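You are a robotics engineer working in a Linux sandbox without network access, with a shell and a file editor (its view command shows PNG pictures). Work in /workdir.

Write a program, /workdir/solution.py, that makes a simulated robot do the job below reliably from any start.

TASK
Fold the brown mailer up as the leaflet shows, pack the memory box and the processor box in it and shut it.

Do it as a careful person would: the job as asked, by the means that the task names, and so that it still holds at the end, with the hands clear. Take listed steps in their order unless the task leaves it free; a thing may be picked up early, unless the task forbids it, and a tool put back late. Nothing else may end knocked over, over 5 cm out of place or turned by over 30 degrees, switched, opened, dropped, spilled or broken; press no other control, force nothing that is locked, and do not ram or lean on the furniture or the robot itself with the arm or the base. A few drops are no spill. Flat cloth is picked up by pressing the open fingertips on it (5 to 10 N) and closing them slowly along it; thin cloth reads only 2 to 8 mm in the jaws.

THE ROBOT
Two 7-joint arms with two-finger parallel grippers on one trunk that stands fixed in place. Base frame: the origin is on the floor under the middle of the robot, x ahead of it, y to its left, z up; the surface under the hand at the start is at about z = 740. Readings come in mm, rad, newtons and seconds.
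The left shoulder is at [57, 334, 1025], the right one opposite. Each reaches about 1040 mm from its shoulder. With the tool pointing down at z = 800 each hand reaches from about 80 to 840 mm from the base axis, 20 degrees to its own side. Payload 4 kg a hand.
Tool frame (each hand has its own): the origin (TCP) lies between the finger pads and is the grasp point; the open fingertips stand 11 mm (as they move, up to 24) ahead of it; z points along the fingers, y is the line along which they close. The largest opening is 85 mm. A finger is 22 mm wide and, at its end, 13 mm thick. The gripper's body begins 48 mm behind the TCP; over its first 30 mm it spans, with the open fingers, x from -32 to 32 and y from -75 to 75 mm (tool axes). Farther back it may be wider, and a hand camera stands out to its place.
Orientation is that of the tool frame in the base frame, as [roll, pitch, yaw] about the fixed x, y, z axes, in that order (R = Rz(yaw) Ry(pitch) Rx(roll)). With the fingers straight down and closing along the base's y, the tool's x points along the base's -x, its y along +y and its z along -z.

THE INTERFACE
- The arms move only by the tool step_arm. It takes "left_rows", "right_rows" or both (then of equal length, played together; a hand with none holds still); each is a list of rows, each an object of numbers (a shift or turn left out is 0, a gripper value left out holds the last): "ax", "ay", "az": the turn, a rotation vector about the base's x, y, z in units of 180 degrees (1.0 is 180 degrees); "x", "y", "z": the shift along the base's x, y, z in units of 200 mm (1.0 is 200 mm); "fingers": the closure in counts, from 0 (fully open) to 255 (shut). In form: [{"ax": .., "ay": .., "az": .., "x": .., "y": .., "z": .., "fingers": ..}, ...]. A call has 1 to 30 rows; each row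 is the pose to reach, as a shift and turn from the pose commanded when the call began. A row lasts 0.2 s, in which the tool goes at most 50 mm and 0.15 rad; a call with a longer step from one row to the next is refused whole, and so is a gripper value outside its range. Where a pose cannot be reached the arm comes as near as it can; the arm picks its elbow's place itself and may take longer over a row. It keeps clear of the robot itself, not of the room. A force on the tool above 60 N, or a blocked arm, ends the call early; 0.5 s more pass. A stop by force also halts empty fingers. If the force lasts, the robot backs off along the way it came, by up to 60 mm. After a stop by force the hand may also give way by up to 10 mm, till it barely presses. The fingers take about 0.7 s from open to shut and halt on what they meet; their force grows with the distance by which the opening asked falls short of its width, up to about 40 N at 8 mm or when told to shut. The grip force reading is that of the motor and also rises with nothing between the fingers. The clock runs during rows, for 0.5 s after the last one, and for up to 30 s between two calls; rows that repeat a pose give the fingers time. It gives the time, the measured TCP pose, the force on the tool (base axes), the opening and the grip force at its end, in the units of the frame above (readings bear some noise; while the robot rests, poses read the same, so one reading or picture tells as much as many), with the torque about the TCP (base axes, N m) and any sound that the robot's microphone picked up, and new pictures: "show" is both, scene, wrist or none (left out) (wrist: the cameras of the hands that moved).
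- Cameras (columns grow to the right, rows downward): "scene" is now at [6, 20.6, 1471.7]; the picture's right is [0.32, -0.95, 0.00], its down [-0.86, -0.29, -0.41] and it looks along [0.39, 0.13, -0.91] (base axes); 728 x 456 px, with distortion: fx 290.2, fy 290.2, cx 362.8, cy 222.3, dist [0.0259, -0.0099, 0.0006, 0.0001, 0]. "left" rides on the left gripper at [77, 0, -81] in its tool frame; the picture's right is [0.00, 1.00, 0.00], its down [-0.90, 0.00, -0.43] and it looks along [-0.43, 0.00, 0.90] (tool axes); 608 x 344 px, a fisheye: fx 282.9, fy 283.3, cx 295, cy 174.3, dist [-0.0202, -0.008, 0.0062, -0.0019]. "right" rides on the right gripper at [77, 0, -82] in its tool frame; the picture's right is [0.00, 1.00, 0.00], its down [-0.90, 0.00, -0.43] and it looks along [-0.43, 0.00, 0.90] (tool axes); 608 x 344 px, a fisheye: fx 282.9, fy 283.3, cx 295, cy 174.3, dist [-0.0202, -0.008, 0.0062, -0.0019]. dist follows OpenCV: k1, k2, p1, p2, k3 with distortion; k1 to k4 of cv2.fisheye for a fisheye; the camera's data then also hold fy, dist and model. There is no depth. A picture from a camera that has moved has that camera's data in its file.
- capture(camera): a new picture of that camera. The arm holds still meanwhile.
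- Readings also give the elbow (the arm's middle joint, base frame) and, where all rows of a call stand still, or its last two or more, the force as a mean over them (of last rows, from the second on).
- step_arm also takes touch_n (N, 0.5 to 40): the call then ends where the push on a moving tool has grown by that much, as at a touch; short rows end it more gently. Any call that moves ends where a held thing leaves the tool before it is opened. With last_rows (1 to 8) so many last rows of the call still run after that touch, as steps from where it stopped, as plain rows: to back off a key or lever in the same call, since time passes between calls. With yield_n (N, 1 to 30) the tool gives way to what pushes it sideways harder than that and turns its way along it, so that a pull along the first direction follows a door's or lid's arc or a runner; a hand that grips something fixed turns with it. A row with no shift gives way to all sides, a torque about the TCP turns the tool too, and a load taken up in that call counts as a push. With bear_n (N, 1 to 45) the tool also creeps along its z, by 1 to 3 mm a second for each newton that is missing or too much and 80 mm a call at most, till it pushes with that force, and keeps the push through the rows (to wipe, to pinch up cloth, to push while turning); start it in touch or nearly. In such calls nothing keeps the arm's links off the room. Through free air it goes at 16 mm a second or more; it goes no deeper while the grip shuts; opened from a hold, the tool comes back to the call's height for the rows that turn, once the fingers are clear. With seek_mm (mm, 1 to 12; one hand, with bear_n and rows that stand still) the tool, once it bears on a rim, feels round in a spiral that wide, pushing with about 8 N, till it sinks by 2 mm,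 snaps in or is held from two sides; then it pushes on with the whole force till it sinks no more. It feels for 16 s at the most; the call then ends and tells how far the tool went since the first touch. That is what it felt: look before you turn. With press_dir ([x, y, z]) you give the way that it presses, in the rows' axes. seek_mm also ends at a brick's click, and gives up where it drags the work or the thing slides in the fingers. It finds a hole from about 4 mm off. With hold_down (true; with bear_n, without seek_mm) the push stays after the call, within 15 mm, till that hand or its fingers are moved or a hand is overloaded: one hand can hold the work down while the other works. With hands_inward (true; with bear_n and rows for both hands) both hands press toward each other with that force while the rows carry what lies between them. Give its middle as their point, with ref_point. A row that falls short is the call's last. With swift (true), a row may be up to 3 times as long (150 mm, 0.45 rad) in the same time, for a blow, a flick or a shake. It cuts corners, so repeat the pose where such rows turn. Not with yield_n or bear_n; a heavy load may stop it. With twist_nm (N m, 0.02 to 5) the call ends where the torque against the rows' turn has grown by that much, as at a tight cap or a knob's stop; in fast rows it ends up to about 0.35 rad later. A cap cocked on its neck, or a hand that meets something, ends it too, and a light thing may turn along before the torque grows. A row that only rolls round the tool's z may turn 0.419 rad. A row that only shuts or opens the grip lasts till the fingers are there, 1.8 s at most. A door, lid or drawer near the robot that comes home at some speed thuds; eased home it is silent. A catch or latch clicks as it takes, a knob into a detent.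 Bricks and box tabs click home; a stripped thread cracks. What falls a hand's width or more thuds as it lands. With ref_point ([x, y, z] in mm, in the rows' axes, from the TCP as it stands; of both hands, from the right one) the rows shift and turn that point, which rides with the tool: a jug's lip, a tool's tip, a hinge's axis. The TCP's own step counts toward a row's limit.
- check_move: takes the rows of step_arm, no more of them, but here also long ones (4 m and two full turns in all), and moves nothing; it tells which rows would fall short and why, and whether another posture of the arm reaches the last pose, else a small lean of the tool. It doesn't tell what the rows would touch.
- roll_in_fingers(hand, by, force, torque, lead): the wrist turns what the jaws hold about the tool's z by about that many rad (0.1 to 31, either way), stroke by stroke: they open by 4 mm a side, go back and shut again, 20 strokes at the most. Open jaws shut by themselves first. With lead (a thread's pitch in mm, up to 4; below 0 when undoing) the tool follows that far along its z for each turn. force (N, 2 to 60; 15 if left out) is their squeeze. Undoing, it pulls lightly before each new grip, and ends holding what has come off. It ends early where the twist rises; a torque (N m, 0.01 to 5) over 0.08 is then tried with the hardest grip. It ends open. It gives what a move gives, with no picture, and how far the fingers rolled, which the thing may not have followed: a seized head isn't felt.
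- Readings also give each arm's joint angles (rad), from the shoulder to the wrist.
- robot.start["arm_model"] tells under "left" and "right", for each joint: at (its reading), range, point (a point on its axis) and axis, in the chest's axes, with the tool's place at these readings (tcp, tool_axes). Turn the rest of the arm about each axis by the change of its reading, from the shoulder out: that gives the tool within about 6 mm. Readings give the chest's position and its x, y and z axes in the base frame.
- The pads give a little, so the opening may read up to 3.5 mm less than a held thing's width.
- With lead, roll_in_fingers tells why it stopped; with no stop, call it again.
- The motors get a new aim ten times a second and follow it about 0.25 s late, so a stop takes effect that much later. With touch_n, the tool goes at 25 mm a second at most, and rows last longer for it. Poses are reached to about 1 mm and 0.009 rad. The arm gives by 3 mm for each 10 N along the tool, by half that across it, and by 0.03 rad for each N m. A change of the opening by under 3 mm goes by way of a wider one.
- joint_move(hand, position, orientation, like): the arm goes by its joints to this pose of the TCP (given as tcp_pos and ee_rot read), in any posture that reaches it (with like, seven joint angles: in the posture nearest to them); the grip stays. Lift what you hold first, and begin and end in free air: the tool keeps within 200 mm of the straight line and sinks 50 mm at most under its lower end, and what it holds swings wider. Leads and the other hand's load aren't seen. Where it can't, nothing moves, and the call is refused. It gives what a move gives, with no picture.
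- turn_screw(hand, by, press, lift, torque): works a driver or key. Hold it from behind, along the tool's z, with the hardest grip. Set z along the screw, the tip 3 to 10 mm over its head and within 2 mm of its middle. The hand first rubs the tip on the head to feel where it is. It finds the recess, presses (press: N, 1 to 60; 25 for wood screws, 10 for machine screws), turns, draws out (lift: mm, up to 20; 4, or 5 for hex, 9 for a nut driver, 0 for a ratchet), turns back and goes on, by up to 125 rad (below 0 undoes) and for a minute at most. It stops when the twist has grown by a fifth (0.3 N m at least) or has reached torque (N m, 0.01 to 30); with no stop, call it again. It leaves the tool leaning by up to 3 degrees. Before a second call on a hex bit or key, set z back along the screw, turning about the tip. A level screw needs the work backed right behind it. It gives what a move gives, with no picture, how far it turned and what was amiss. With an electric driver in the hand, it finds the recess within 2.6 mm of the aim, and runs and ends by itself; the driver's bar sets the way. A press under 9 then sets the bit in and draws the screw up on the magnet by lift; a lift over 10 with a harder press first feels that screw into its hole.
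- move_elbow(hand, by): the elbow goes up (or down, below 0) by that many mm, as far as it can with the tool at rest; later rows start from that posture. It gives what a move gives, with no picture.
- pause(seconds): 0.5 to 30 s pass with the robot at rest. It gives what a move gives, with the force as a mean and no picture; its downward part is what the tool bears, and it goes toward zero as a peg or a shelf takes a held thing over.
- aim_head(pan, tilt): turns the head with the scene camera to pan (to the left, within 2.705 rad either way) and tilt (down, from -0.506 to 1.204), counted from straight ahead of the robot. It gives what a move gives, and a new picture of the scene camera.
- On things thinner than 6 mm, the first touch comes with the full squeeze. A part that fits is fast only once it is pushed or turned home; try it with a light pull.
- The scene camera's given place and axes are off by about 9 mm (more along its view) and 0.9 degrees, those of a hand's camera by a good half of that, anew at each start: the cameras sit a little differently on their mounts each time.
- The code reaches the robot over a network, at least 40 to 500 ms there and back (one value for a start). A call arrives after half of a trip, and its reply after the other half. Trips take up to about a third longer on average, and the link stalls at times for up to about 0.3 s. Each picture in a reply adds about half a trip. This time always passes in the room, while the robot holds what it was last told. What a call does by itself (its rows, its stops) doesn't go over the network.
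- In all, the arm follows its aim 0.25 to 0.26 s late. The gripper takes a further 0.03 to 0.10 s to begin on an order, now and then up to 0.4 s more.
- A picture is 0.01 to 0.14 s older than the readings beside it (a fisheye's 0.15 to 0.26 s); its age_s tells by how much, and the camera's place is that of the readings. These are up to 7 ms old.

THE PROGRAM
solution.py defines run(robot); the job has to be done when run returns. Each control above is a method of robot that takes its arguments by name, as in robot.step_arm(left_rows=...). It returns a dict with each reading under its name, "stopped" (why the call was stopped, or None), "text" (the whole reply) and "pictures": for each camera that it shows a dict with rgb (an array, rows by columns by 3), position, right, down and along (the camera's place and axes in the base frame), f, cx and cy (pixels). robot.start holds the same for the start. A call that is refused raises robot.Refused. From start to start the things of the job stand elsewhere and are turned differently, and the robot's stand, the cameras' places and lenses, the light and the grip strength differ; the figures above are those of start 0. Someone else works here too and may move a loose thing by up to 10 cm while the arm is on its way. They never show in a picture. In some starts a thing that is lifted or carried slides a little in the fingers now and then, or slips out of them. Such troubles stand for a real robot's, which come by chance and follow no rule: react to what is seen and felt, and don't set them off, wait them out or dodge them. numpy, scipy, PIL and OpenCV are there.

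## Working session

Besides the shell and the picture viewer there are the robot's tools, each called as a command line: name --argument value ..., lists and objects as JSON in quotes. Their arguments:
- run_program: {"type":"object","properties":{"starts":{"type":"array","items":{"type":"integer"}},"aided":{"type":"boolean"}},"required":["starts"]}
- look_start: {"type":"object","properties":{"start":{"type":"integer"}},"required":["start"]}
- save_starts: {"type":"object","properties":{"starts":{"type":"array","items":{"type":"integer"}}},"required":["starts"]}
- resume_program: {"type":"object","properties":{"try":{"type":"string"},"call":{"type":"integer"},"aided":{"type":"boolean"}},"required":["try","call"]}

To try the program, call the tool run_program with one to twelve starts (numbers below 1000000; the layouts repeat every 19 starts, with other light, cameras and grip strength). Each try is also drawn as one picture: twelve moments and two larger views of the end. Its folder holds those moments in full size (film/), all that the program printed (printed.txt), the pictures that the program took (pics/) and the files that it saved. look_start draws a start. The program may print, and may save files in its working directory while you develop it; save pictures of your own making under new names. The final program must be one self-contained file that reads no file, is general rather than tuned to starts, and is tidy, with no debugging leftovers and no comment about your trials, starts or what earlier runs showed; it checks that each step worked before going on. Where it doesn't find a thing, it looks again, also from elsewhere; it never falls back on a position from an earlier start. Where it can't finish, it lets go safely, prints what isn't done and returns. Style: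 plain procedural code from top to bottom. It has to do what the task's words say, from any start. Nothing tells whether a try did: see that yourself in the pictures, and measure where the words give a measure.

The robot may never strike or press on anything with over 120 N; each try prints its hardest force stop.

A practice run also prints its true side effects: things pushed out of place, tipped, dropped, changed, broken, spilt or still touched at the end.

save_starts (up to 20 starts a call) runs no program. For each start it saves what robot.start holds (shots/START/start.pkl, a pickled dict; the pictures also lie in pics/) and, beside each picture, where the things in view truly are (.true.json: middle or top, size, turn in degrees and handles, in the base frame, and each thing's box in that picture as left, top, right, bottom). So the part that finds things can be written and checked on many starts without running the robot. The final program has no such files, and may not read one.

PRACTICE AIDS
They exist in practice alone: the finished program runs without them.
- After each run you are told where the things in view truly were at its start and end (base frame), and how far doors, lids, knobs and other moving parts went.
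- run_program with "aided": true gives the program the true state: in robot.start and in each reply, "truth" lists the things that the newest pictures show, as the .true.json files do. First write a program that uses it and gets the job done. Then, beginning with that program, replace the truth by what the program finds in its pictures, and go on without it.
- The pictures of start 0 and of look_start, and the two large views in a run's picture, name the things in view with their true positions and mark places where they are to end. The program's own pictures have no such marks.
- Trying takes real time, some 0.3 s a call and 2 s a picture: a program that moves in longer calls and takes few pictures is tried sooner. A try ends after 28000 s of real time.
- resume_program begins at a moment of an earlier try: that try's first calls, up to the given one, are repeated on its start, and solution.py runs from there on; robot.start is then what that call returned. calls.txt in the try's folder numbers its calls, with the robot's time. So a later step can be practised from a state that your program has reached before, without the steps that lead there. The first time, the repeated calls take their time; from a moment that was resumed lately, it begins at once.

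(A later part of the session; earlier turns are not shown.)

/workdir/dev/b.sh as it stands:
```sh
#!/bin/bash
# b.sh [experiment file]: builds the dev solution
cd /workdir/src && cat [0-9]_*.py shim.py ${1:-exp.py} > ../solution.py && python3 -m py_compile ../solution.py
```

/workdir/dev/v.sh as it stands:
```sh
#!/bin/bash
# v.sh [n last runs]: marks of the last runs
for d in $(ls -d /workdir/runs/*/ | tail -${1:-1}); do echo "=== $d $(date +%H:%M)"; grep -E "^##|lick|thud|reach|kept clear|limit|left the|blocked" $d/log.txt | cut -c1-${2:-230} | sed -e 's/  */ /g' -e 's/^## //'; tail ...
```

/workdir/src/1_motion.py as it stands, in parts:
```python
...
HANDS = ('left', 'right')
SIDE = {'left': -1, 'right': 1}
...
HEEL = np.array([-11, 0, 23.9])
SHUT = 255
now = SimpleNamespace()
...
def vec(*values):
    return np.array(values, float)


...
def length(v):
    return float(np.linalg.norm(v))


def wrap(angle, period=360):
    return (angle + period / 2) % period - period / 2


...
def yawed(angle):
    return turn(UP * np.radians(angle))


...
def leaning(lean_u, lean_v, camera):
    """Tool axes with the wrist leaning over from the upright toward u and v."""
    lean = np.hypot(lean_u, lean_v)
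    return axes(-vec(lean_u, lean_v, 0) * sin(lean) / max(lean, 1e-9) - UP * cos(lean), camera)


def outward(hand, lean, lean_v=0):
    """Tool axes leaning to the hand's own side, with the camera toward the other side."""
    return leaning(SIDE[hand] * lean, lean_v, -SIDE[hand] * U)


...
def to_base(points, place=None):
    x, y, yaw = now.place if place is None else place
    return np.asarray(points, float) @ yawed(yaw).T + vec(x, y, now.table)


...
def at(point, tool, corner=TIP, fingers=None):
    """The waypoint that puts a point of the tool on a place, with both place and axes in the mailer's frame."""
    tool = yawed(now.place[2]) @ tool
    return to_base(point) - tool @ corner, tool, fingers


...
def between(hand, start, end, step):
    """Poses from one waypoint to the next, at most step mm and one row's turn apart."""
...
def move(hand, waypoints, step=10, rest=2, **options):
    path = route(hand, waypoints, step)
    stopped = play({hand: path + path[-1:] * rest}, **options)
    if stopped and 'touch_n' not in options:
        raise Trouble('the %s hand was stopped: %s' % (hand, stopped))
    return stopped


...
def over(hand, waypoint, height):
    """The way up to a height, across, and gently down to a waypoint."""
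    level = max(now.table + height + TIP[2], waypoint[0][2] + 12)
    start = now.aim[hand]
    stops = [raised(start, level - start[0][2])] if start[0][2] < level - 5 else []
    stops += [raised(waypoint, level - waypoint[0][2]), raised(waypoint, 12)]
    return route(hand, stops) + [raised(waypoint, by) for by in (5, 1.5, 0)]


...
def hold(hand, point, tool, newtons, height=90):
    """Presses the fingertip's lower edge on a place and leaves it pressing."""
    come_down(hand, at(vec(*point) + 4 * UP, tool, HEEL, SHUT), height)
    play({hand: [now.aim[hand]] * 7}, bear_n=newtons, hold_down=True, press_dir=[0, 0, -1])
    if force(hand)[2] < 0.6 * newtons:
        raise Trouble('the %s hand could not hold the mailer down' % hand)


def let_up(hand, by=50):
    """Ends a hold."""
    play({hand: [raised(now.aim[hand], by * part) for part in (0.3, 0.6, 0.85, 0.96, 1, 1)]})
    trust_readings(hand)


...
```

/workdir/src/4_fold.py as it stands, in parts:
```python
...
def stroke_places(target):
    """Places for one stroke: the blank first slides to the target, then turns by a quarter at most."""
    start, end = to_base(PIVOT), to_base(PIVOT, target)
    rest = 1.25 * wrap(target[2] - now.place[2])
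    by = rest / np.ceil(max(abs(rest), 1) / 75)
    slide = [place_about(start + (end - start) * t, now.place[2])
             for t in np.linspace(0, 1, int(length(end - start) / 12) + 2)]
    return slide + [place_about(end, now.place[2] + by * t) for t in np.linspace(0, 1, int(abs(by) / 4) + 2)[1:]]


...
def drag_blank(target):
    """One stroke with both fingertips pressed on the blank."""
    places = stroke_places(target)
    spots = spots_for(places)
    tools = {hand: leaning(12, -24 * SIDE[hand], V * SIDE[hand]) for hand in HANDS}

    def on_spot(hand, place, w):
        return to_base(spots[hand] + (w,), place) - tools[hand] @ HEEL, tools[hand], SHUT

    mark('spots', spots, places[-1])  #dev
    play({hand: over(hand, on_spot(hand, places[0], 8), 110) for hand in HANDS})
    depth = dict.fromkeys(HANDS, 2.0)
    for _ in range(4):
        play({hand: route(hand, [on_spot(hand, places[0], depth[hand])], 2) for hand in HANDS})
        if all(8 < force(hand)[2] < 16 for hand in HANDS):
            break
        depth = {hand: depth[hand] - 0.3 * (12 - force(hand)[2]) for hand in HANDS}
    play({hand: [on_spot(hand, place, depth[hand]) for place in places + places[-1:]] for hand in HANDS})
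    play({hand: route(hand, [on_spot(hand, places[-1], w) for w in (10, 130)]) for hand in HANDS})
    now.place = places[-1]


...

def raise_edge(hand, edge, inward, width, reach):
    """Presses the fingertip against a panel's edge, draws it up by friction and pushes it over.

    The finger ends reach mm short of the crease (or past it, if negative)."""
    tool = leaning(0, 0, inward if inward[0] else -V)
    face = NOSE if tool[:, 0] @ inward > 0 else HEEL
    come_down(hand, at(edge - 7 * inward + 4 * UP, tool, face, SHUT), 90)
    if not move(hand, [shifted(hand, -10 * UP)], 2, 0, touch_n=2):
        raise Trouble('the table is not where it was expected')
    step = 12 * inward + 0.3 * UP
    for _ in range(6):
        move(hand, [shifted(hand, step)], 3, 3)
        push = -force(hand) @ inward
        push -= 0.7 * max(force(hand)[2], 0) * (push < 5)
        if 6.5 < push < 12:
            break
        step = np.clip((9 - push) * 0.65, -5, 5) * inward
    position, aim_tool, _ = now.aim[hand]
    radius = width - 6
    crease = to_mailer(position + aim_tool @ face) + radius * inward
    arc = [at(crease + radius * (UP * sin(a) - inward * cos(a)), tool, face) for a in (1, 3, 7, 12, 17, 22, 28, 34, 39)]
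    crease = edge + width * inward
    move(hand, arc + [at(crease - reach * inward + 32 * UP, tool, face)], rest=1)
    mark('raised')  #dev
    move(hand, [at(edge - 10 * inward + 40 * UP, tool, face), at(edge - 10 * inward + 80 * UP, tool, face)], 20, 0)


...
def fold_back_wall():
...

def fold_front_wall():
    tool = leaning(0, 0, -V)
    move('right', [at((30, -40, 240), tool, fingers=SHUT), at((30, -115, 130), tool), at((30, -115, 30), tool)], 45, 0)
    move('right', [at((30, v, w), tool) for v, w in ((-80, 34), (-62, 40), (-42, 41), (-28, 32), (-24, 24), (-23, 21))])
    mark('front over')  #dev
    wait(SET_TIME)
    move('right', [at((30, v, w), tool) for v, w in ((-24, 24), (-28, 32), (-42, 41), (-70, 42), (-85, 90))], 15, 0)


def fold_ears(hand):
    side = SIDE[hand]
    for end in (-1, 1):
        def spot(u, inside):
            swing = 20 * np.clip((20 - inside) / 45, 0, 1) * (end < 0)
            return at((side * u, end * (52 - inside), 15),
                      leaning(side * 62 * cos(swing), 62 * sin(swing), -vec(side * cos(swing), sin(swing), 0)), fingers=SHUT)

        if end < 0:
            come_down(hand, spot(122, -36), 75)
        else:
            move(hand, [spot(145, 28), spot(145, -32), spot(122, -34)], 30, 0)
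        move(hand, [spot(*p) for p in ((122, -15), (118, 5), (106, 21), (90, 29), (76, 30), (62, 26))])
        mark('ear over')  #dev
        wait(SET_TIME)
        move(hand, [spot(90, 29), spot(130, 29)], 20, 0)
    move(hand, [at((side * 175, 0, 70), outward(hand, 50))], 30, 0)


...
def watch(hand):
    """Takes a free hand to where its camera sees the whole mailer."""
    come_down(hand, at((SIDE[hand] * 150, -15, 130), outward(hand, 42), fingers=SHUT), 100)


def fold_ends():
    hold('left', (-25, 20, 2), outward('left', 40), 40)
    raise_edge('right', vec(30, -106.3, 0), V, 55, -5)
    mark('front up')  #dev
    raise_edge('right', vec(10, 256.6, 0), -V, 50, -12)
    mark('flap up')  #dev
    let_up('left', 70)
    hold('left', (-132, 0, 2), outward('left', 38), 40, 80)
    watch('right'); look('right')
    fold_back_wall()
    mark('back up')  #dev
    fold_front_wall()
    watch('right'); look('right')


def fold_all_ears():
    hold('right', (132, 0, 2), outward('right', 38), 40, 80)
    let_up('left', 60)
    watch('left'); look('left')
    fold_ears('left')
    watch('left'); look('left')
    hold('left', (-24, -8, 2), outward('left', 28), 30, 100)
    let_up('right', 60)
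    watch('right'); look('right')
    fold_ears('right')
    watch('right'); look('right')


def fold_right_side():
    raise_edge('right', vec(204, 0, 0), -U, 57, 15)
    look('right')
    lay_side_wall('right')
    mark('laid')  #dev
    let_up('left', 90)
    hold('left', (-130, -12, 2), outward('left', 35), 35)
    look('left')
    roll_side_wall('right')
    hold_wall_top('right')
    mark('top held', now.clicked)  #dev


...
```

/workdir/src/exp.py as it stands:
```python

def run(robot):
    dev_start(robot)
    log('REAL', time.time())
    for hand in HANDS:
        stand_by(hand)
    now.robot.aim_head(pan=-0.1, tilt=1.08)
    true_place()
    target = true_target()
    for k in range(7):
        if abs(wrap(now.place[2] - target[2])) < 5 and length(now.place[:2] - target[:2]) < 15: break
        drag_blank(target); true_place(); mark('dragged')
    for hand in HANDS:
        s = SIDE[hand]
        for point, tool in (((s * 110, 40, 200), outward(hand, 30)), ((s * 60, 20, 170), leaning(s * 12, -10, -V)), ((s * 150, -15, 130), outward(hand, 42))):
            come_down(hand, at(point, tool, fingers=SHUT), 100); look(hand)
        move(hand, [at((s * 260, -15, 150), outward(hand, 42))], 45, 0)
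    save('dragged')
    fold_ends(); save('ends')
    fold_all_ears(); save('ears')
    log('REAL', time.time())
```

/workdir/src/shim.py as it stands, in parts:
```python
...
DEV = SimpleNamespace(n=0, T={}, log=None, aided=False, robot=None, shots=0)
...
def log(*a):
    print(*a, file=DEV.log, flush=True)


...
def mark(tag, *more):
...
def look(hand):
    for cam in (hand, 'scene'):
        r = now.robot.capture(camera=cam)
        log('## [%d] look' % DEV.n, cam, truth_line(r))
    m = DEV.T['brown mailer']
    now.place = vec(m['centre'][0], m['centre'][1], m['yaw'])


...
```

run_program --starts '[10,12]' --aided true

```text
start 10: the program crashed; ended at 81 s after 56 calls; force stops 0; side effects: mailer is still touched; picture: runs/069_start10/film.png
truly, at the start (base frame, mm): brown mailer middle [455.0, -89.0, 741.0], turned 176.0 degrees; memory box middle [321.0, 141.0, 748.0], turned -135.0 degrees; brown mailer inside top [454.0, -93.0, 742.0], turned 176.0 degrees; processor box middle [457.0, 129.0, 748.0], turned -18.0 degrees; key switch middle [439.0, 274.0, 756.0], turned -90.0 degrees; key switch middle [439.0, 316.0, 756.0], turned -90.0 degrees; small knob middle [483.0, 402.0, 748.0], turned -90.0 degrees; key switch middle [395.0, 274.0, 756.0], turned -90.0 degrees; key switch middle [395.0, 316.0, 756.0], turned -90.0 degrees; rubber stamp middle [635.0, 115.0, 779.0], turned -100.0 degrees; leaflet middle [737.0, 460.0, 873.0], turned -90.0 degrees; switch holder middle [373.0, 295.0, 747.0], turned -90.0 degrees; small knob middle [483.0, 460.0, 748.0], turned -90.0 degrees; brown mailer lid middle [444.0, -245.0, 741.0], turned to -0.0 degrees (shut 90.0, open 0.0); key switch middle [351.0, 274.0, 756.0],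 turned -90.0 degrees; key switch middle [351.0, 316.0, 756.0], turned -90.0 degrees
truly, at the end (base frame, mm): brown mailer middle [342.0, -148.0, 741.0], turned -94.0 degrees; memory box middle [321.0, 141.0, 748.0], turned -135.0 degrees; brown mailer inside top [346.0, -148.0, 742.0], turned -94.0 degrees; processor box middle [457.0, 129.0, 748.0], turned -18.0 degrees; brown mailer back wall middle [421.0, -153.0, 741.0], turned to 0.1 degrees (shut 90.0, open 0.0); brown mailer left outer wall middle [349.0, -34.0, 741.0], turned to 0.1 degrees (shut 90.0, open 0.0); brown mailer left back ear middle [426.0, -48.0, 741.0], turned to 0.2 degrees (shut 90.0, open 0.0); brown mailer front wall middle [263.0, -143.0, 741.0], turned to 0.1 degrees (shut 90.0, open 0.0); brown mailer left wall top middle [351.0, -4.0, 741.0], turned to -0.1 degrees (shut 90.0, open 0.0); brown mailer left front ear middle [272.0, -37.0, 741.0], turned to 0.1 degrees (shut 90.0, open 0.0); brown mailer right front ear middle [257.0, -248.0, 741.0], turned to 0.3 degrees (shut 90.0, open 0.0); brown mailer lid middle [498.0, -159.0, 741.0], turned to 0.0 degrees (shut 90.0, open 0.0); brown mailer left inner wall middle [353.0, 25.0, 741.0], turned to 0.2 degrees (shut 90.0, open 0.0); brown mailer right outer wall middle [334.0, -262.0, 741.0], turned to 0.1 degrees (shut 90.0, open 0.0); brown mailer right back ear middle [412.0, -259.0, 741.0], turned to 0.1 degrees (shut 90.0, open 0.0); brown mailer left lid wing middle [506.0, -61.0, 741.0], turned to 0.2 degrees (shut 90.0, open 0.0)
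truly, parts that move: brown mailer lid turns from 90 (shut) to 0 (open) degrees: -0 at the start, -0 to 0.1 on the way, 0 at the end; brown mailer tuck flap turns from 90 (shut) to 0 (open) degrees: -0 at the start, -0 to -0 on the way, 0 at the end; brown mailer left front ear turns from 90 (shut) to 0 (open) degrees: -0 at the start, -0.2 to 0.1 on the way, 0.1 at the end; brown mailer left outer wall turns from 90 (shut) to 0 (open) degrees: -0 at the start, -0.1 to 0.1 on the way, 0.1 at the end; brown mailer left wall top turns from 90 (shut) to 0 (open) degrees: -0 at the start, -0.3 to -0 on the way, -0.1 at the end; brown mailer left inner wall turns from 90 (shut) to 0 (open) degrees: -0 at the start, -0 to 0.4 on the way, 0.2 at the end; brown mailer front wall turns from 90 (shut) to 0 (open) degrees: 0 at the start, -0.2 to 0.1 on the way, 0.1 at the end; brown mailer left lid wing turns from 90 (shut) to 0 (open) degrees: 0 at the start, 0 to 0.2 on the way, 0.2 at the end
Traceback (most recent call last):
  File "solution.py", line 606, in run
    fold_ends(); save('ends')
    ~~~~~~~~~^^
  File "solution.py", line 438, in fold_ends
    raise_edge('right', vec(30, -106.3, 0), V, 55, -5)
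    ~~~~~~~~~~^^^^^^^^^^^^^^^^^^^^^^^^^^^^^^^^^^^^^^^^
  File "solution.py", line 328, in raise_edge
    come_down(hand, at(edge - 7 * inward + 4 * UP, tool, face, SHUT), 90)
    ~~~~~~~~~^^^^^^^^^^^^^^^^^^^^^^^^^^^^^^^^^^^^^^^^^^^^^^^^^^^^^^^^^^^^
  File "solution.py", line 239, in come_down
    if play({hand: over(hand, waypoint, height)}):
       ~~~~^^^^^^^^^^^^^^^^^^^^^^^^^^^^^^^^^^^^^^
  File "solution.py", line 193, in play
    raise Trouble('an arm could not reach its place')
<run_path>.Trouble: an arm could not reach its place

start 12: the program crashed; ended at 12 s after 5 calls; force stops 0; side effects: none; picture: runs/069_start12/film.png
truly, at the start (base frame, mm): brown mailer middle [556.0, 42.0, 741.0], turned 146.0 degrees; memory box middle [464.0, 270.0, 748.0], turned -144.0 degrees; brown mailer inside top [554.0, 39.0, 742.0], turned 146.0 degrees; processor box middle [616.0, 245.0, 748.0], turned 124.0 degrees; brown mailer right lid wing middle [386.0, -35.0, 741.0], turned to 0.0 degrees (shut 90.0, open 0.0); key switch middle [495.0, 424.0, 756.0], turned -90.0 degrees; brown mailer right back ear middle [425.0, 37.0, 741.0], turned to 0.0 degrees (shut 90.0, open 0.0); key switch middle [451.0, 424.0, 756.0], turned -90.0 degrees; key switch middle [539.0, 424.0, 756.0], turned -90.0 degrees; brown mailer lid middle [469.0, -88.0, 741.0], turned to -0.0 degrees (shut 90.0, open 0.0); key switch middle [495.0, 466.0, 756.0], turned -90.0 degrees; key switch middle [451.0, 466.0, 756.0], turned -90.0 degrees; key switch middle [407.0, 424.0, 756.0], turned -90.0 degrees; key switch middle [539.0, 466.0, 756.0], turned -90.0 degrees; switch holder middle [473.0, 445.0, 747.0], turned -90.0 degrees; brown mailer tuck flap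 middle [427.0, -150.0, 741.0], turned to -0.0 degrees (shut 90.0, open 0.0)
truly, at the end (base frame, mm): brown mailer middle [556.0, 42.0, 741.0], turned 146.0 degrees; memory box middle [464.0, 270.0, 748.0], turned -144.0 degrees; brown mailer inside top [554.0, 39.0, 742.0], turned 146.0 degrees; processor box middle [616.0, 245.0, 748.0], turned 124.0 degrees; key switch middle [407.0, 424.0, 756.0], turned -90.0 degrees; key switch middle [407.0, 466.0, 756.0], turned -90.0 degrees; key switch middle [451.0, 424.0, 756.0], turned -90.0 degrees; key switch middle [451.0, 466.0, 756.0], turned -90.0 degrees; switch holder middle [473.0, 445.0, 747.0], turned -90.0 degrees; key switch middle [495.0, 424.0, 756.0], turned -90.0 degrees; key switch middle [495.0, 466.0, 756.0], turned -90.0 degrees; key switch middle [539.0, 424.0, 756.0], turned -90.0 degrees; key switch middle [539.0, 466.0, 756.0], turned -90.0 degrees; keypad case middle [448.0, 610.0, 757.0], turned -90.0 degrees; small knob middle [583.0, 552.0, 748.0], turned -90.0 degrees; brown mailer tuck flap middle [427.0, -150.0, 741.0], turned to -0.0 degrees (shut 90.0, open 0.0)
truly, parts that move: brown mailer right lid wing turns from 90 (shut) to 0 (open) degrees: 0 at the start, 0 to 0 on the way, 0 at the end; brown mailer right back ear turns from 90 (shut) to 0 (open) degrees: 0 at the start, 0 to 0 on the way, 0 at the end; brown mailer lid turns from 90 (shut) to 0 (open) degrees: -0 at the start, -0 to -0 on the way, -0 at the end; brown mailer tuck flap turns from 90 (shut) to 0 (open) degrees: -0 at the start, -0 to -0 on the way, -0 at the end; brown mailer back wall turns from 90 (shut) to 0 (open) degrees: -0 at the start, -0 to -0 on the way, -0 at the end
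Traceback (most recent call last):
  File "solution.py", line 596, in run
    target = true_target()
  File "solution.py", line 585, in true_target
    x, y, _ = DEV.T['rubber stamp']['centre']
              ~~~~~^^^^^^^^^^^^^^^^
KeyError: 'rubber stamp'
```

```bash
cd /workdir && bash dev/v.sh 2 200; grep REAL runs/069*/log.txt runs/070*/log.txt
```

```text
=== /workdir/runs/069_start10/ 13:59
[6] spots {'left': (-100, -78), 'right': (0, 228)} [ 337.5 -126.3 234.8] (455,-89,741|176,0) 
[15] dragged (342,-114,741|-142,0) 
[16] spots {'left': (-175, 0), 'right': (100, 78)} [ 331.1 -159.2 -77. ] (342,-114,741|-142,0) 
[24] dragged (359,-136,741|-102,0) 
[25] spots {'left': (-175, 0), 'right': (175, 0)} [ 330.1 -152.1 -87. ] (359,-136,741|-102,0) 
[33] dragged (341,-147,741|-94,0) 
[35] look left (341,-147,741|-94,0) 
[36] look scene (341,-147,741|-94,0) 
[38] look left (341,-147,741|-94,0) 
[39] look scene (341,-147,741|-94,0) 
[41] look left (341,-147,741|-94,0) 
[42] look scene (341,-147,741|-94,0) 
[45] look right (341,-147,741|-94,0) 
[46] look scene (341,-147,741|-94,0) 
[48] look right (341,-147,741|-94,0) 
[49] look scene (341,-147,741|-94,0) 
[51] look right (341,-147,741|-94,0) 
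[52] look scene (341,-147,741|-94,0) 
STAGE dragged call 53 time 72.4
[56] 81.0 step_arm R tip[111.8 -87.5 111. ] F[ 0.2 -0.2 0. ] g0 right hand out of reach, approached as far as the arm can: row 9 (row 9: joint 4 at its end (1 is at the shoulder); short by 12.0 mm an
  File "solution.py", line 193, in play
    raise Trouble('an arm could not reach its place')
<run_path>.Trouble: an arm could not reach its place
=== /workdir/runs/069_start12/ 13:59
    x, y, _ = DEV.T['rubber stamp']['centre']
              ~~~~~^^^^^^^^^^^^^^^^
KeyError: 'rubber stamp'
runs/069_start10/log.txt:REAL 1797861437.2128775
runs/069_start12/log.txt:REAL 1797861436.6198545grep: runs/070*/log.txt: No such file or directory
```

```bash
cd /workdir && python3 - <<'E'
s=open('src/4_fold.py').read()
s=s.replace("rest = 1.25 * wrap(","rest = wrap(")
s=s.replace('''    tools = {hand: leaning(12, -24 * SIDE[hand], V * SIDE[hand]) for hand in HANDS}

    def on_spot(hand, place, w):
        return to_base(spots[hand] + (w,), place) - tools[hand] @ HEEL, tools[hand], SHUT
''','''    middle = (places[0][2] + places[-1][2]) / 2

    def on_spot(hand, place, w):
        tool = yawed(place[2] - middle) @ leaning(0, -24 * SIDE[hand], V * SIDE[hand])
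        return to_base(spots[hand] + (w,), place) - tool @ HEEL, tool, SHUT
''')
s=s.replace('''def raise_edge(hand, edge, inward, width, reach):''','''def raise_edge(hand, edge, inward, width, reach, lean=0):''')
s=s.replace("tool = leaning(0, 0, inward if inward[0] else -V)","tool = leaning(lean, 0, inward if inward[0] else -V)")
a=s.index('def fold_front_wall'); b=s.index('def fold_ears')
s=s[:a]+s[a:b].replace("'right'","'left'").replace("(30, ","(-30, ").replace("at((-30, -40, 240), tool, fingers=SHUT), at((-30, -115, 130), tool), ","at((-30, -115, 110), tool, fingers=SHUT), ")+s[b:]
a=s.index('def fold_ends'); b=s.index('def fold_right_side')
s=s[:a]+'''def fold_ends():
    hold('right', (25, 20, 2), outward('right', 40), 40)
    raise_edge('left', vec(-30, -106.3, 0), V, 55, -5)
    mark('front up')  #dev
    let_up('right', 70)
    watch('right'); look('right')
    hold('left', (-25, 20, 2), outward('left', 40), 40)
    raise_edge('right', vec(10, 256.6, 0), -V, 50, -12, 12)
    mark('flap up')  #dev
    let_up('left', 70)
    hold('left', (-132, 0, 2), outward('left', 38), 40, 80)
    watch('right'); look('right')
    fold_back_wall()
    mark('back up')  #dev
    move('right', [at((150, 20, 220), outward('right', 30), fingers=SHUT)], 45, 0)
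    hold('right', (132, 0, 2), outward('right', 38), 40, 80)
    let_up('left', 60)
    watch('left'); look('left')
    fold_front_wall()
    watch('left'); look('left')


def fold_all_ears():
    fold_ears('left')
    watch('left'); look('left')
    hold('left', (-24, -8, 2), outward('left', 28), 30, 100)
    let_up('right', 60)
    watch('right'); look('right')
    fold_ears('right')
    watch('right'); look('right')


'''+s[b:]
open('src/4_fold.py','w').write(s)
s=open('src/1_motion.py').read()
s=s.replace('''    start = now.aim[hand]
    stops = [raised''','''    start = now.aim[hand]
    for position, tool, _ in between(hand, start, waypoint, 20):
        wrist = position - 310 * tool[:, 2] - vec(57, -334 * SIDE[hand], 1025)
        level = max(level, position[2] - wrist[2] + np.sqrt(max(275 ** 2 - length(wrist[:2]) ** 2, 0)))
    stops = [raised''')
open('src/1_motion.py','w').write(s)
s=open('src/shim.py').read()
s=s.replace('''    x, y, _ = DEV.T['rubber stamp']['centre']
    now.front, now.back = x - 435, x + 5
    return vec(max(330, now.back - 310), np.clip(y - 380, -150, -60), -90)''','''    x, y, _ = DEV.T['switch holder']['centre']
    now.front, now.back = x - 173, x + 267
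    return vec(max(330, now.back - 315), np.clip(y - 560, -150, -60), -90)''')
open('src/shim.py','w').write(s)
s=open('src/exp.py').read()
s=s.replace("< 15: break","< 10: break")
open('src/exp.py','w').write(s)
E
cat > dev/v.sh <<'E'
#!/bin/bash
# v.sh [run number] [width] [grep -v pattern]: marks of a run call
n=${1:-$(ls /workdir/runs | tail -1 | cut -c1-3)}
for d in /workdir/runs/${n}_*/; do echo "=== $d $(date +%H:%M)"; grep -E "^##|lick|thud|reach|kept clear|limit|left the|blocked" $d/log.txt | grep -vE "${3:-look scene}" | cut -c1-${2:-230} | sed -e 's/  */ /g' -e 's/^## //' -e 's/,741|/|/'; tail -1 $d/printed.txt | cut -c1-200; done
E
bash dev/b.sh
```

```text
(no output)
```

run_program --starts '[10,12,5]' --aided true

```text
start 10: the program crashed; ended at 40 s after 27 calls; force stops 0; side effects: none; picture: runs/070_start10/film.png
truly, at the start (base frame, mm): brown mailer middle [455.0, -89.0, 741.0], turned 176.0 degrees; memory box middle [321.0, 141.0, 748.0], turned -135.0 degrees; brown mailer inside top [454.0, -93.0, 742.0], turned 176.0 degrees; processor box middle [457.0, 129.0, 748.0], turned -18.0 degrees; key switch middle [439.0, 274.0, 756.0], turned -90.0 degrees; key switch middle [439.0, 316.0, 756.0], turned -90.0 degrees; small knob middle [483.0, 402.0, 748.0], turned -90.0 degrees; key switch middle [395.0, 274.0, 756.0], turned -90.0 degrees; key switch middle [395.0, 316.0, 756.0], turned -90.0 degrees; rubber stamp middle [635.0, 115.0, 779.0], turned -100.0 degrees; leaflet middle [737.0, 460.0, 873.0], turned -90.0 degrees; switch holder middle [373.0, 295.0, 747.0], turned -90.0 degrees; small knob middle [483.0, 460.0, 748.0], turned -90.0 degrees; brown mailer lid middle [444.0, -245.0, 741.0],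 turned to -0.0 degrees (shut 90.0, open 0.0); key switch middle [351.0, 274.0, 756.0], turned -90.0 degrees; key switch middle [351.0, 316.0, 756.0], turned -90.0 degrees
truly, at the end (base frame, mm): brown mailer middle [332.0, -124.0, 741.0], turned -112.0 degrees; memory box middle [321.0, 141.0, 748.0], turned -135.0 degrees; brown mailer inside top [336.0, -126.0, 742.0], turned -112.0 degrees; processor box middle [457.0, 129.0, 748.0], turned -18.0 degrees; brown mailer left inner wall middle [399.0, 36.0, 741.0], turned to 0.2 degrees (shut 90.0, open 0.0); brown mailer left wall top middle [387.0, 9.0, 741.0], turned to 0.2 degrees (shut 90.0, open 0.0); brown mailer left outer wall middle [376.0, -19.0, 741.0], turned to -0.0 degrees (shut 90.0, open 0.0); brown mailer left front ear middle [301.0, 3.0, 741.0], turned to -0.1 degrees (shut 90.0, open 0.0); brown mailer left back ear middle [444.0, -56.0, 741.0], turned to 0.4 degrees (shut 90.0, open 0.0); brown mailer right inner wall middle [266.0, -285.0, 741.0], turned to 0.1 degrees (shut 90.0, open 0.0); brown mailer right wall top middle [277.0, -258.0, 741.0], turned to 0.1 degrees (shut 90.0, open 0.0); brown mailer right outer wall middle [288.0, -230.0, 741.0], turned to 0.0 degrees (shut 90.0, open 0.0); brown mailer right back ear middle [363.0, -252.0, 741.0], turned to 0.4 degrees (shut 90.0, open 0.0); brown mailer right front ear middle [220.0, -192.0, 741.0], turned to 0.3 degrees (shut 90.0, open 0.0); brown mailer left lid wing middle [516.0, -94.0, 741.0], turned to 0.4 degrees (shut 90.0, open 0.0); brown mailer front wall middle [259.0, -94.0, 741.0], turned to 0.1 degrees (shut 90.0, open 0.0)
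truly, parts that move: brown mailer lid turns from 90 (shut) to 0 (open) degrees: -0 at the start, -0 to 0.1 on the way, 0.1 at the end; brown mailer tuck flap turns from 90 (shut) to 0 (open) degrees: -0 at the start, -0 to 0.3 on the way, 0.3 at the end; brown mailer left front ear turns from 90 (shut) to 0 (open) degrees: -0 at the start, -0.1 to 0.1 on the way, -0.1 at the end; brown mailer left outer wall turns from 90 (shut) to 0 (open) degrees: -0 at the start, -0.1 to -0 on the way, -0 at the end; brown mailer left wall top turns from 90 (shut) to 0 (open) degrees: -0 at the start, -0 to 0.2 on the way, 0.2 at the end; brown mailer front wall turns from 90 (shut) to 0 (open) degrees: 0 at the start, 0 to 0.1 on the way, 0.1 at the end; brown mailer left inner wall turns from 90 (shut) to 0 (open) degrees: -0 at the start, -0 to 0.2 on the way, 0.2 at the end; brown mailer right lid wing turns from 90 (shut) to 0 (open) degrees: 0 at the start, 0 to 0.4 on the way, 0.4 at the end
Traceback (most recent call last):
  File "solution.py", line 607, in run
    drag_blank(target); true_place(); mark('dragged')
    ~~~~~~~~~~^^^^^^^^
  File "solution.py", line 312, in drag_blank
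    play({hand: over(hand, on_spot(hand, places[0], 8), 110) for hand in HANDS})
    ~~~~^^^^^^^^^^^^^^^^^^^^^^^^^^^^^^^^^^^^^^^^^^^^^^^^^^^^^^^^^^^^^^^^^^^^^^^^
  File "solution.py", line 193, in play
    raise Trouble('an arm could not reach its place')
<run_path>.Trouble: an arm could not reach its place

start 12: the program ran to its end; ended at 370 s after 160 calls; force stops 0; side effects: mailer is still touched; picture: runs/070_start12/film.png
truly, at the start (base frame, mm): brown mailer middle [556.0, 42.0, 741.0], turned 146.0 degrees; memory box middle [464.0, 270.0, 748.0], turned -144.0 degrees; brown mailer inside top [554.0, 39.0, 742.0], turned 146.0 degrees; processor box middle [616.0, 245.0, 748.0], turned 124.0 degrees; brown mailer right lid wing middle [386.0, -35.0, 741.0], turned to 0.0 degrees (shut 90.0, open 0.0); key switch middle [495.0, 424.0, 756.0], turned -90.0 degrees; brown mailer right back ear middle [425.0, 37.0, 741.0], turned to 0.0 degrees (shut 90.0, open 0.0); key switch middle [451.0, 424.0, 756.0], turned -90.0 degrees; key switch middle [539.0, 424.0, 756.0], turned -90.0 degrees; brown mailer lid middle [469.0, -88.0, 741.0], turned to -0.0 degrees (shut 90.0, open 0.0); key switch middle [495.0, 466.0, 756.0], turned -90.0 degrees; key switch middle [451.0, 466.0, 756.0], turned -90.0 degrees; key switch middle [407.0, 424.0, 756.0], turned -90.0 degrees; key switch middle [539.0, 466.0, 756.0], turned -90.0 degrees; switch holder middle [473.0, 445.0, 747.0], turned -90.0 degrees; brown mailer tuck flap middle [427.0, -150.0, 741.0], turned to -0.0 degrees (shut 90.0, open 0.0)
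truly, at the end (base frame, mm): brown mailer middle [435.0, -115.0, 741.0], turned -95.0 degrees; memory box middle [464.0, 270.0, 748.0], turned -144.0 degrees; brown mailer inside top [439.0, -116.0, 742.0], turned -95.0 degrees; processor box middle [616.0, 245.0, 748.0], turned 124.0 degrees; brown mailer back wall middle [490.0, -120.0, 769.0], turned to 81.1 degrees (shut 90.0, open 0.0); brown mailer left back ear middle [475.0, -34.0, 770.0], turned to 86.5 degrees (shut 90.0, open 0.0); brown mailer front wall middle [357.0, -109.0, 746.0], turned to 9.7 degrees (shut 90.0, open 0.0); brown mailer left outer wall middle [444.0, -2.0, 741.0], turned to 0.1 degrees (shut 90.0, open 0.0); brown mailer lid middle [498.0, -121.0, 846.0], turned to 4.9 degrees (shut 90.0, open 0.0); brown mailer left front ear middle [367.0, -4.0, 745.0], turned to -0.3 degrees (shut 90.0, open 0.0); brown mailer right lid wing middle [489.0, -218.0, 847.0], turned to 0.2 degrees (shut 90.0, open 0.0); brown mailer right back ear middle [461.0, -203.0, 770.0], turned to 84.6 degrees (shut 90.0, open 0.0); brown mailer left wall top middle [447.0, 28.0, 741.0], turned to 1.0 degrees (shut 90.0, open 0.0); brown mailer left lid wing middle [506.0, -23.0, 847.0], turned to 0.3 degrees (shut 90.0, open 0.0); brown mailer right outer wall middle [425.0, -229.0, 741.0], turned to 0.0 degrees (shut 90.0, open 0.0); brown mailer right inner wall middle [420.0, -289.0, 742.0], turned to 0.1 degrees (shut 90.0, open 0.0)
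truly, parts that move: brown mailer right lid wing turns from 90 (shut) to 0 (open) degrees: 0 at the start, 0 to 0.3 on the way, 0.2 at the end; brown mailer right back ear turns from 90 (shut) to 0 (open) degrees: 0 at the start, -6.5 to 142.7 on the way, 84.6 at the end; brown mailer lid turns from 90 (shut) to 0 (open) degrees: -0 at the start, -0.2 to 18.7 on the way, 4.9 at the end; brown mailer tuck flap turns from 90 (shut) to 0 (open) degrees: -0 at the start, -74.1 to 100.3 on the way, -16 at the end; brown mailer back wall turns from 90 (shut) to 0 (open) degrees: -0 at the start, -0.1 to 148.5 on the way, 81.1 at the end; brown mailer front wall turns from 90 (shut) to 0 (open) degrees: 0 at the start, 0 to 12.3 on the way, 9.7 at the end; brown mailer right front ear turns from 90 (shut) to 0 (open) degrees: -0 at the start, -0.5 to 0.6 on the way, -0.5 at the end; brown mailer right outer wall turns from 90 (shut) to 0 (open) degrees: -0 at the start, -0.2 to 1 on the way, 0 at the end

start 5: the program ran to its end; ended at 328 s after 171 calls; force stops 0; side effects: mailer is still touched; picture: runs/070_start5/film.png
truly, at the start (base frame, mm): brown mailer middle [529.0, -91.0, 741.0], turned 83.0 degrees; memory box middle [392.0, 112.0, 748.0], turned 77.0 degrees; brown mailer inside top [525.0, -90.0, 742.0], turned 83.0 degrees; processor box middle [517.0, 202.0, 748.0], turned -149.0 degrees; key switch middle [495.0, 324.0, 756.0], turned -90.0 degrees; key switch middle [539.0, 324.0, 756.0], turned -90.0 degrees; key switch middle [451.0, 324.0, 756.0], turned -90.0 degrees; key switch middle [407.0, 324.0, 756.0], turned -90.0 degrees; switch holder middle [473.0, 345.0, 747.0], turned -90.0 degrees; key switch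 middle [495.0, 366.0, 756.0], turned -90.0 degrees; key switch middle [539.0, 366.0, 756.0], turned -90.0 degrees; brown mailer left outer wall middle [514.0, -204.0, 741.0], turned to -0.0 degrees (shut 90.0, open 0.0); key switch middle [451.0, 366.0, 756.0], turned -90.0 degrees; brown mailer left wall top middle [510.0, -234.0, 741.0], turned to -0.0 degrees (shut 90.0, open 0.0); brown mailer left back ear middle [439.0, -185.0, 741.0], turned to 0.0 degrees (shut 90.0, open 0.0); brown mailer left front ear middle [592.0, -205.0, 741.0], turned to -0.0 degrees (shut 90.0, open 0.0)
truly, at the end (base frame, mm): brown mailer middle [435.0, -158.0, 741.0], turned -87.0 degrees; memory box middle [393.0, 121.0, 748.0], turned 83.0 degrees; brown mailer inside top [439.0, -158.0, 742.0], turned -87.0 degrees; processor box middle [517.0, 202.0, 748.0], turned -149.0 degrees; brown mailer front wall middle [356.0, -162.0, 745.0], turned to 8.6 degrees (shut 90.0, open 0.0); brown mailer back wall middle [514.0, -154.0, 741.0], turned to 0.0 degrees (shut 90.0, open 0.0); brown mailer left outer wall middle [428.0, -44.0, 741.0], turned to 0.3 degrees (shut 90.0, open 0.0); brown mailer left front ear middle [352.0, -57.0, 745.0], turned to -0.2 degrees (shut 90.0, open 0.0); brown mailer left back ear middle [506.0, -48.0, 741.0], turned to 0.3 degrees (shut 90.0, open 0.0); brown mailer left wall top middle [426.0, -14.0, 741.0], turned to 1.0 degrees (shut 90.0, open 0.0); brown mailer right outer wall middle [441.0, -272.0, 741.0], turned to 0.0 degrees (shut 90.0, open 0.0); brown mailer right inner wall middle [444.0, -332.0, 742.0], turned to 0.1 degrees (shut 90.0, open 0.0); brown mailer right front ear middle [364.0, -268.0, 745.0], turned to -0.5 degrees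 (shut 90.0, open 0.0); brown mailer right wall top middle [443.0, -302.0, 741.0], turned to 1.0 degrees (shut 90.0, open 0.0); brown mailer left inner wall middle [425.0, 16.0, 742.0], turned to 0.1 degrees (shut 90.0, open 0.0); brown mailer right back ear middle [518.0, -259.0, 741.0], turned to 0.5 degrees (shut 90.0, open 0.0)
truly, parts that move: brown mailer left outer wall turns from 90 (shut) to 0 (open) degrees: -0 at the start, -0.2 to 0.5 on the way, 0.3 at the end; brown mailer left wall top turns from 90 (shut) to 0 (open) degrees: -0 at the start, -0.2 to 2.6 on the way, 1 at the end; brown mailer left back ear turns from 90 (shut) to 0 (open) degrees: 0 at the start, 0 to 0.4 on the way, 0.3 at the end; brown mailer left front ear turns from 90 (shut) to 0 (open) degrees: -0 at the start, -0.5 to 0.2 on the way, -0.2 at the end; brown mailer front wall turns from 90 (shut) to 0 (open) degrees: 0 at the start, 0 to 10.9 on the way, 8.6 at the end; brown mailer back wall turns from 90 (shut) to 0 (open) degrees: -0 at the start, -0.1 to 0.2 on the way, 0 at the end; brown mailer left inner wall turns from 90 (shut) to 0 (open) degrees: -0 at the start, -0 to 0.3 on the way, 0.1 at the end; brown mailer right back ear turns from 90 (shut) to 0 (open) degrees: 0 at the start, 0 to 0.6 on the way, 0.5 at the end
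```

```bash
cd /workdir && bash dev/v.sh; grep REAL runs/070*/log.txt
```

```text
=== /workdir/runs/070_start10/ 14:15
[6] spots {'left': (-100, -78), 'right': (0, 228)} [ 343. -120. 223.] (455,-89|176,0) 
[15] dragged (352,-105|-151,0) 
[16] spots {'left': (-175, 0), 'right': (50, 170)} [ 330. -150. -90.] (352,-105|-151,0) 
[25] dragged (332,-124|-112,0) 
[26] spots {'left': (-175, 0), 'right': (175, 0)} [ 330. -150. -90.] (332,-124|-112,0) 
[27] 39.7 step_arm L tip[-167.4 3. 17.2] F[0.5 0. 0.2] g0 R tip[165.4 -1.2 104.6] F[-0.4 -0.7 0. ] g0 right hand out of reach, approached as far as the arm can: row 9 (row 9: joint 4 at its end (1 is at the shoulder); sho
<run_path>.Trouble: an arm could not reach its place
=== /workdir/runs/070_start12/ 14:15
[6] spots {'left': (45, -76), 'right': (0, 228)} [446.8 -78.8 208. ] (556,42|146,0) 
[15] dragged (444,-67|-172,0) 
[16] spots {'left': (-100, -78), 'right': (0, 228)} [ 435.1 -88.1 -131. ] (444,-67|-172,0) 
[24] dragged (434,-83|-140,0) 
[25] spots {'left': (-175, 0), 'right': (100, 78)} [ 425. -115. -90.] (434,-83|-140,0) 
[34] dragged (438,-105|-102,0) 
[35] spots {'left': (-175, 0), 'right': (175, 0)} [ 425. -115. -90.] (438,-105|-102,0) 
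[43] dragged (431,-111|-96,0) 
[44] spots {'left': (-175, 0), 'right': (175, 0)} [ 425. -115. -90.] (431,-111|-96,0) 
[52] dragged (430,-112|-94,0) 
[54] look left (430,-112|-94,0) 
[57] look left (430,-112|-94,0) 
[60] look left (430,-112|-94,0) 
[64] look right (430,-112|-94,0) 
[67] look right (430,-112|-94,0) 
[70] look right (430,-112|-94,0) 
STAGE dragged call 72 time 125.7
[80] raised R[ 3.3 -2. 39.5] (432,-112|-94,0) F=12
[82] front up R[ 4.4 -2.4 39.4] (432,-112|-94,0) F=12
[85] look right (432,-112|-94,0) F=12
[93] raised L[-8. -6.7 39.6] R[ 4.4 -3.2 27. ] (432,-113|-94,0) F=12 Tk=100
[95] flap up L[-7.6 -6.9 40.4] (432,-113|-94,0) F=12 Tk=49
[100] look right (432,-113|-94,0) F=12
[106] back over L[-5. -4.3 40.7] R[-4.6 5.7 0.5] (432,-114|-94,0) F=12 B=147 Lid=18 Tk=-74 Lbe=-12 Lwt=3
[111] back up L[-3.2 -5. 39.6] (432,-114|-95,0) F=12 B=84 Lid=5 Tk=-16 Lbe=-6 Lwt=3 Rbe=-6
[117] look left (432,-114|-95,0) B=84 Lbe=-6 Rbe=-6
[121] front over R[ 2.3 -2.6 39.9] (432,-114|-95,0) F=12 B=84 Lid=5 Lbe=-6 Rbe=-6
[125] look left (432,-114|-95,0) B=84 Lbe=-6 Rbe=-6
STAGE ends call 126 time 268.7
[129] ear over R[ 1.9 -1.4 39.9] (433,-114|-95,0) F=10 Lbe=-6 Rbe=-6
[134] ear over R[ 2.6 -2.6 40.7] (433,-114|-95,0) B=82 Lbe=146 Rbe=-6
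[139] look left (433,-114|-95,0) B=80 Lbe=86 Rbe=-6
[145] look right (433,-114|-95,0) F=10 B=80 Lid=5 Lbe=86 Rbe=-6
[149] ear over L[-5.5 -5.1 28.9] (434,-114|-95,0) F=10 B=80 Lid=5 Lbe=86 Rbe=-6
[154] ear over L[-5.1 -5.1 29. ] (434,-115|-95,0) F=10 B=82 Lid=5 Lbe=86 Rbe=143
[159] look right (435,-115|-95,0) F=10 B=81 Lid=5 Lbe=86 Rbe=85
STAGE ears call 160 time 368.9
=== /workdir/runs/070_start5/ 14:15
[6] spots {'left': (100, 78), 'right': (-100, -78)} [ 483.5 -187.1 25.3] (529,-91|83,0) 
[14] dragged (501,-187|34,0) 
[15] spots {'left': (0, 228), 'right': (-45, -76)} [ 446.8 -186.2 -28. ] (501,-187|34,0) 
[23] dragged (450,-184|-12,0) 
[24] spots {'left': (-50, 170), 'right': (100, -78)} [ 434.1 -175.8 -51. ] (450,-184|-12,0) 
[32] dragged (444,-187|-38,0) 
[33] spots {'left': (-100, 78), 'right': (175, 0)} [ 425. -150. -90.] (444,-187|-38,0) 
[41] dragged (435,-163|-78,0) 
[42] spots {'left': (-175, 0), 'right': (175, 0)} [ 425. -150. -90.] (435,-163|-78,0) 
[50] dragged (430,-157|-85,0) 
[51] spots {'left': (-175, 0), 'right': (175, 0)} [ 425. -150. -90.] (430,-157|-85,0) 
[58] dragged (427,-153|-87,0) 
[60] look left (427,-153|-87,0) 
[63] look left (427,-153|-87,0) 
[66] look left (427,-153|-87,0) 
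[70] look right (427,-153|-87,0) 
[73] look right (427,-153|-87,0) 
[76] look right (427,-153|-87,0) 
STAGE dragged call 78 time 109.5
[86] raised R[ 4.8 -2.7 39.9] (429,-153|-88,0) F=11
[88] front up R[ 4.1 -3.9 39.5] (429,-153|-88,0) F=11
[91] look right (429,-153|-88,0) F=11
[104] raised L[-10. -4.2 39.4] (430,-155|-88,0) F=11
[106] flap up L[-9.5 -4.4 39.9] (430,-155|-88,0) F=11
[111] look right (430,-155|-88,0) F=11 Lwt=3
[117] back over L[-8.7 -5.6 38.4] (430,-155|-88,0) F=11 Lwt=3
[122] back up L[-8.3 -4.3 38.8] (430,-156|-88,0) F=11 Lwt=3
[128] look left (430,-156|-88,0) F=11
[132] front over R[ 2.5 -5. 41.9] (431,-156|-88,0) F=11
[136] look left (431,-156|-88,0) F=11
STAGE ends call 137 time 241.6
[140] ear over R[ 0.2 -4.6 41. ] (431,-156|-88,0) F=9
[145] ear over R[ 2.3 -3.4 41.3] (431,-156|-88,0) F=9
[150] look left (431,-156|-88,0) F=9
[156] look right (432,-156|-88,0) F=9
[160] ear over L[-8.3 -4.2 29.9] (434,-157|-87,0) F=9
[165] ear over L[-5.9 -3.4 28.7] (434,-158|-87,0) F=9
[170] look right (435,-158|-87,0) F=9
STAGE ears call 171 time 327.8
runs/070_start10/log.txt:REAL 1797861724.4666474
runs/070_start12/log.txt:REAL 1797861724.4249585
runs/070_start12/log.txt:REAL 1797862493.3106616
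runs/070_start5/log.txt:REAL 1797861724.457491
runs/070_start5/log.txt:REAL 1797862419.6637642
```

```bash
cd /workdir && sed -n '/^\[73\]/,/^\[94\]/p' runs/070_start12/log.txt | cut -c1-200; echo; sed -n '/^\[94\]/,/^\[104\]/p' runs/070_start5/log.txt | cut -c1-200; echo; sed -n '/^\[33\]/,/^\[39\]/p' runs/068_start10/log.txt | cut -c1-200; echo;  sed -n '/^\[34\]/,/^\[43\]/p' runs/070_start12/log.txt | cut -c1-200
```

```text
[73] 128.9 step_arm R tip[16.6 20.6 13.1] F[-0.5  0.2 -0.2] g0 
[74] 131.4 step_arm R tip[16.9 20.6  8.4] F[ 4.2 -4.6 39.3] g0 
[75] 136.0 step_arm L tip[ -30.6 -125.     2.6] F[ 0.4 -0.2  0.4] g0 
[76] 137.8 step_arm L tip[ -30.2 -124.9    0. ] F[-0.3  0.2  0.5] g0 stopped in row 4 (left hand): TOUCH
[77] 140.4 step_arm L tip[ -30.4 -117.9    0.5] F[-1.1 -5.8  1.7] g0 
[78] 142.3 step_arm L tip[ -30.4 -117.7    0.5] F[-1.5 -8.6  0.9] g0 
[79] 146.3 step_arm L tip[-30.9 -57.5  32.8] F[ 0.1  0.3 -0.2] g0 
[80]  capture TRUE (432,-112,741|-94,0) F=12 taken
## [80] raised R[ 3.3 -2.  39.5]  (432,-112,741|-94,0) F=12
[81] 149.6 step_arm L tip[ -29.  -127.6   79.5] F[0.1 0.4 0.2] g0 
[82]  capture TRUE (432,-112,741|-94,0) F=12 taken
## [82] front up R[ 4.4 -2.4 39.4]  (432,-112,741|-94,0) F=12
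[83] 152.4 step_arm R tip[17.3 20.4 62.4] F[ 0.4 -0.3  0.5] g0 
[84] 155.5 step_arm R tip[149.1 -14.8 129.2] F[ 0.8 -0.2  0.6] g0 
[85]  capture TRUE (432,-112,741|-94,0) F=12 taken
## [85] look right (432,-112,741|-94,0) F=12
[86]  capture TRUE (432,-112,741|-94,0) F=12 taken
## [86] look scene (432,-112,741|-94,0) F=12
[87] 161.7 step_arm L tip[-17.1  20.2  12.9] F[-0.8 -0.8 -0.7] g0 
[88] 164.0 step_arm L tip[-17.   19.9   8.3] F[-9.9 -7.3 41.1] g0 
[89] 168.6 step_arm R tip[  9.8 274.2   4.1] F[0.2 0.2 0.2] g0 
[90] 170.3 step_arm R tip[ 10.1 274.1   1.3] F[0.2 0.  1.1] g0 stopped in row 3 (right hand): TOUCH
[91] 172.9 step_arm R tip[ 10.1 268.5   3.2] F[-0.6  8.7  0. ] g0 
[92] 176.9 step_arm R tip[ 10.5 208.8  50.6] F[ 4.4 -3.2 27. ] g0 
[93]  capture TRUE (432,-113,741|-94,0) F=12 Tk=100 taken
## [93] raised L[-8.  -6.7 39.6] R[ 4.4 -3.2 27. ]  (432,-113,741|-94,0) F=12 Tk=100
[94] 179.9 step_arm R tip[  9.5 278.2  79.9] F[-0.5  0.2 -0.7] g0 

[94] 142.8 step_arm L tip[-15.   22.6   8.3] F[-13.   -8.1  41. ] g0 
[95] 146.8 step_arm R tip[  8.4 274.4   6.3] F[-1.1 -2.5  5.4] g0 
[96] 148.0 step_arm R tip[  8.8 274.1   6.2] F[-0.7  0.2 -0.3] g0 stopped in row 3 (right hand): TOUCH
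[97] 151.0 step_arm R tip[ 10.  262.9   4.6] F[ 0.5 -0.7  0.1] g0 
[98] 152.6 step_arm R tip[ 10.5 257.6   5.6] F[ 0.5  0.8 -0.1] g0 
[99] 154.3 step_arm R tip[ 11.2 252.    5.9] F[-0.  -0.8 -0.1] g0 
[100] 155.9 step_arm R tip[ 12.  247.6   5.7] F[ 0.5 -0.1  0.3] g0 
[101] 157.6 step_arm R tip[ 11.6 242.7   5.6] F[-0.2 -0.1  0.2] g0 
[102] 159.2 step_arm R tip[ 11.4 238.3   5.6] F[-0.8 -0.4  0.2] g0 
[103] 162.5 step_arm R tip[  9.  206.7  31.9] F[-0.  -0.2 -0.5] g0 
[104]  capture TRUE (430,-155,741|-88,0) F=11 taken

[33] 47.5 step_arm R tip[16.2 19.7 12.4] F[-0.5  0.3  0.2] g0 
[34] 49.5 step_arm R tip[16.2 20.   8.4] F[ 3.7  3.  40.7] g0 
[35] 53.7 step_arm L tip[ -28.9 -124.5    3.1] F[ 0.2  0.6 -0.1] g0 
[36] 55.3 step_arm L tip[ -30.5 -123.1   -0.1] F[-0.1  0.6  0.5] g0 stopped in row 5 (left hand): TOUCH
[37] 57.5 step_arm L tip[ -30.2 -117.7   -0.1] F[ 0.2 -8.4  1.7] g0 
[38] 61.1 step_arm L tip[-30.5 -59.3  32.1] F[ 0.7 -3.   0.1] g0 
[39]  capture TRUE (338,-137,741|-99,0) F=96 taken

[34]  capture TRUE (438,-105,741|-102,0)  taken
## [34] dragged   (438,-105,741|-102,0) 
[35]  capture TRUE (438,-105,741|-102,0)  taken
## [35] spots {'left': (-175, 0), 'right': (175, 0)} [ 425. -115.  -90.]   (438,-105,741|-102,0) 
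[36] 69.0 step_arm L tip[-164.     1.7   13. ] F[-0.2 -0.  -1.2] g0 R tip[164.   -2.2  12.5] F[-0.3  0.3 -0.5] g0 
[37] 70.8 step_arm L tip[-165.1    0.5    6.5] F[ 0.7 -0.8  0.5] g0 R tip[165.7  -1.5   6.6] F[ 0.1 -0.1 -0.1] g0 
[38] 72.2 step_arm L tip[-165.2    1.1    6.2] F[ 0.1 -1.2  6.5] g0 R tip[165.9  -1.2   5.8] F[ 0.7 -3.1 10.3] g0 
[39] 73.4 step_arm L tip[-165.2    1.     6. ] F[-0.7 -3.2 10.7] g0 R tip[165.9  -1.2   5.8] F[ 0.4 -3.1 11.3] g0 
[40] 76.0 step_arm L tip[-151.4  -39.8    6.1] F[-2.3  2.4  8.9] g0 R tip[174.2  21.3   6. ] F[ 1.5 -3.7 11.2] g0 
[41] 77.8 step_arm L tip[-150.2  -43.5  133.4] F[-0.5 -0.8 -1.3] g0 R tip[173.3  24.1 133.7] F[ 0.4 -0.7  0.5] g0 
[42]  capture TRUE (431,-111,741|-96,0)  taken
[43]  capture TRUE (431,-111,741|-96,0)  taken
```

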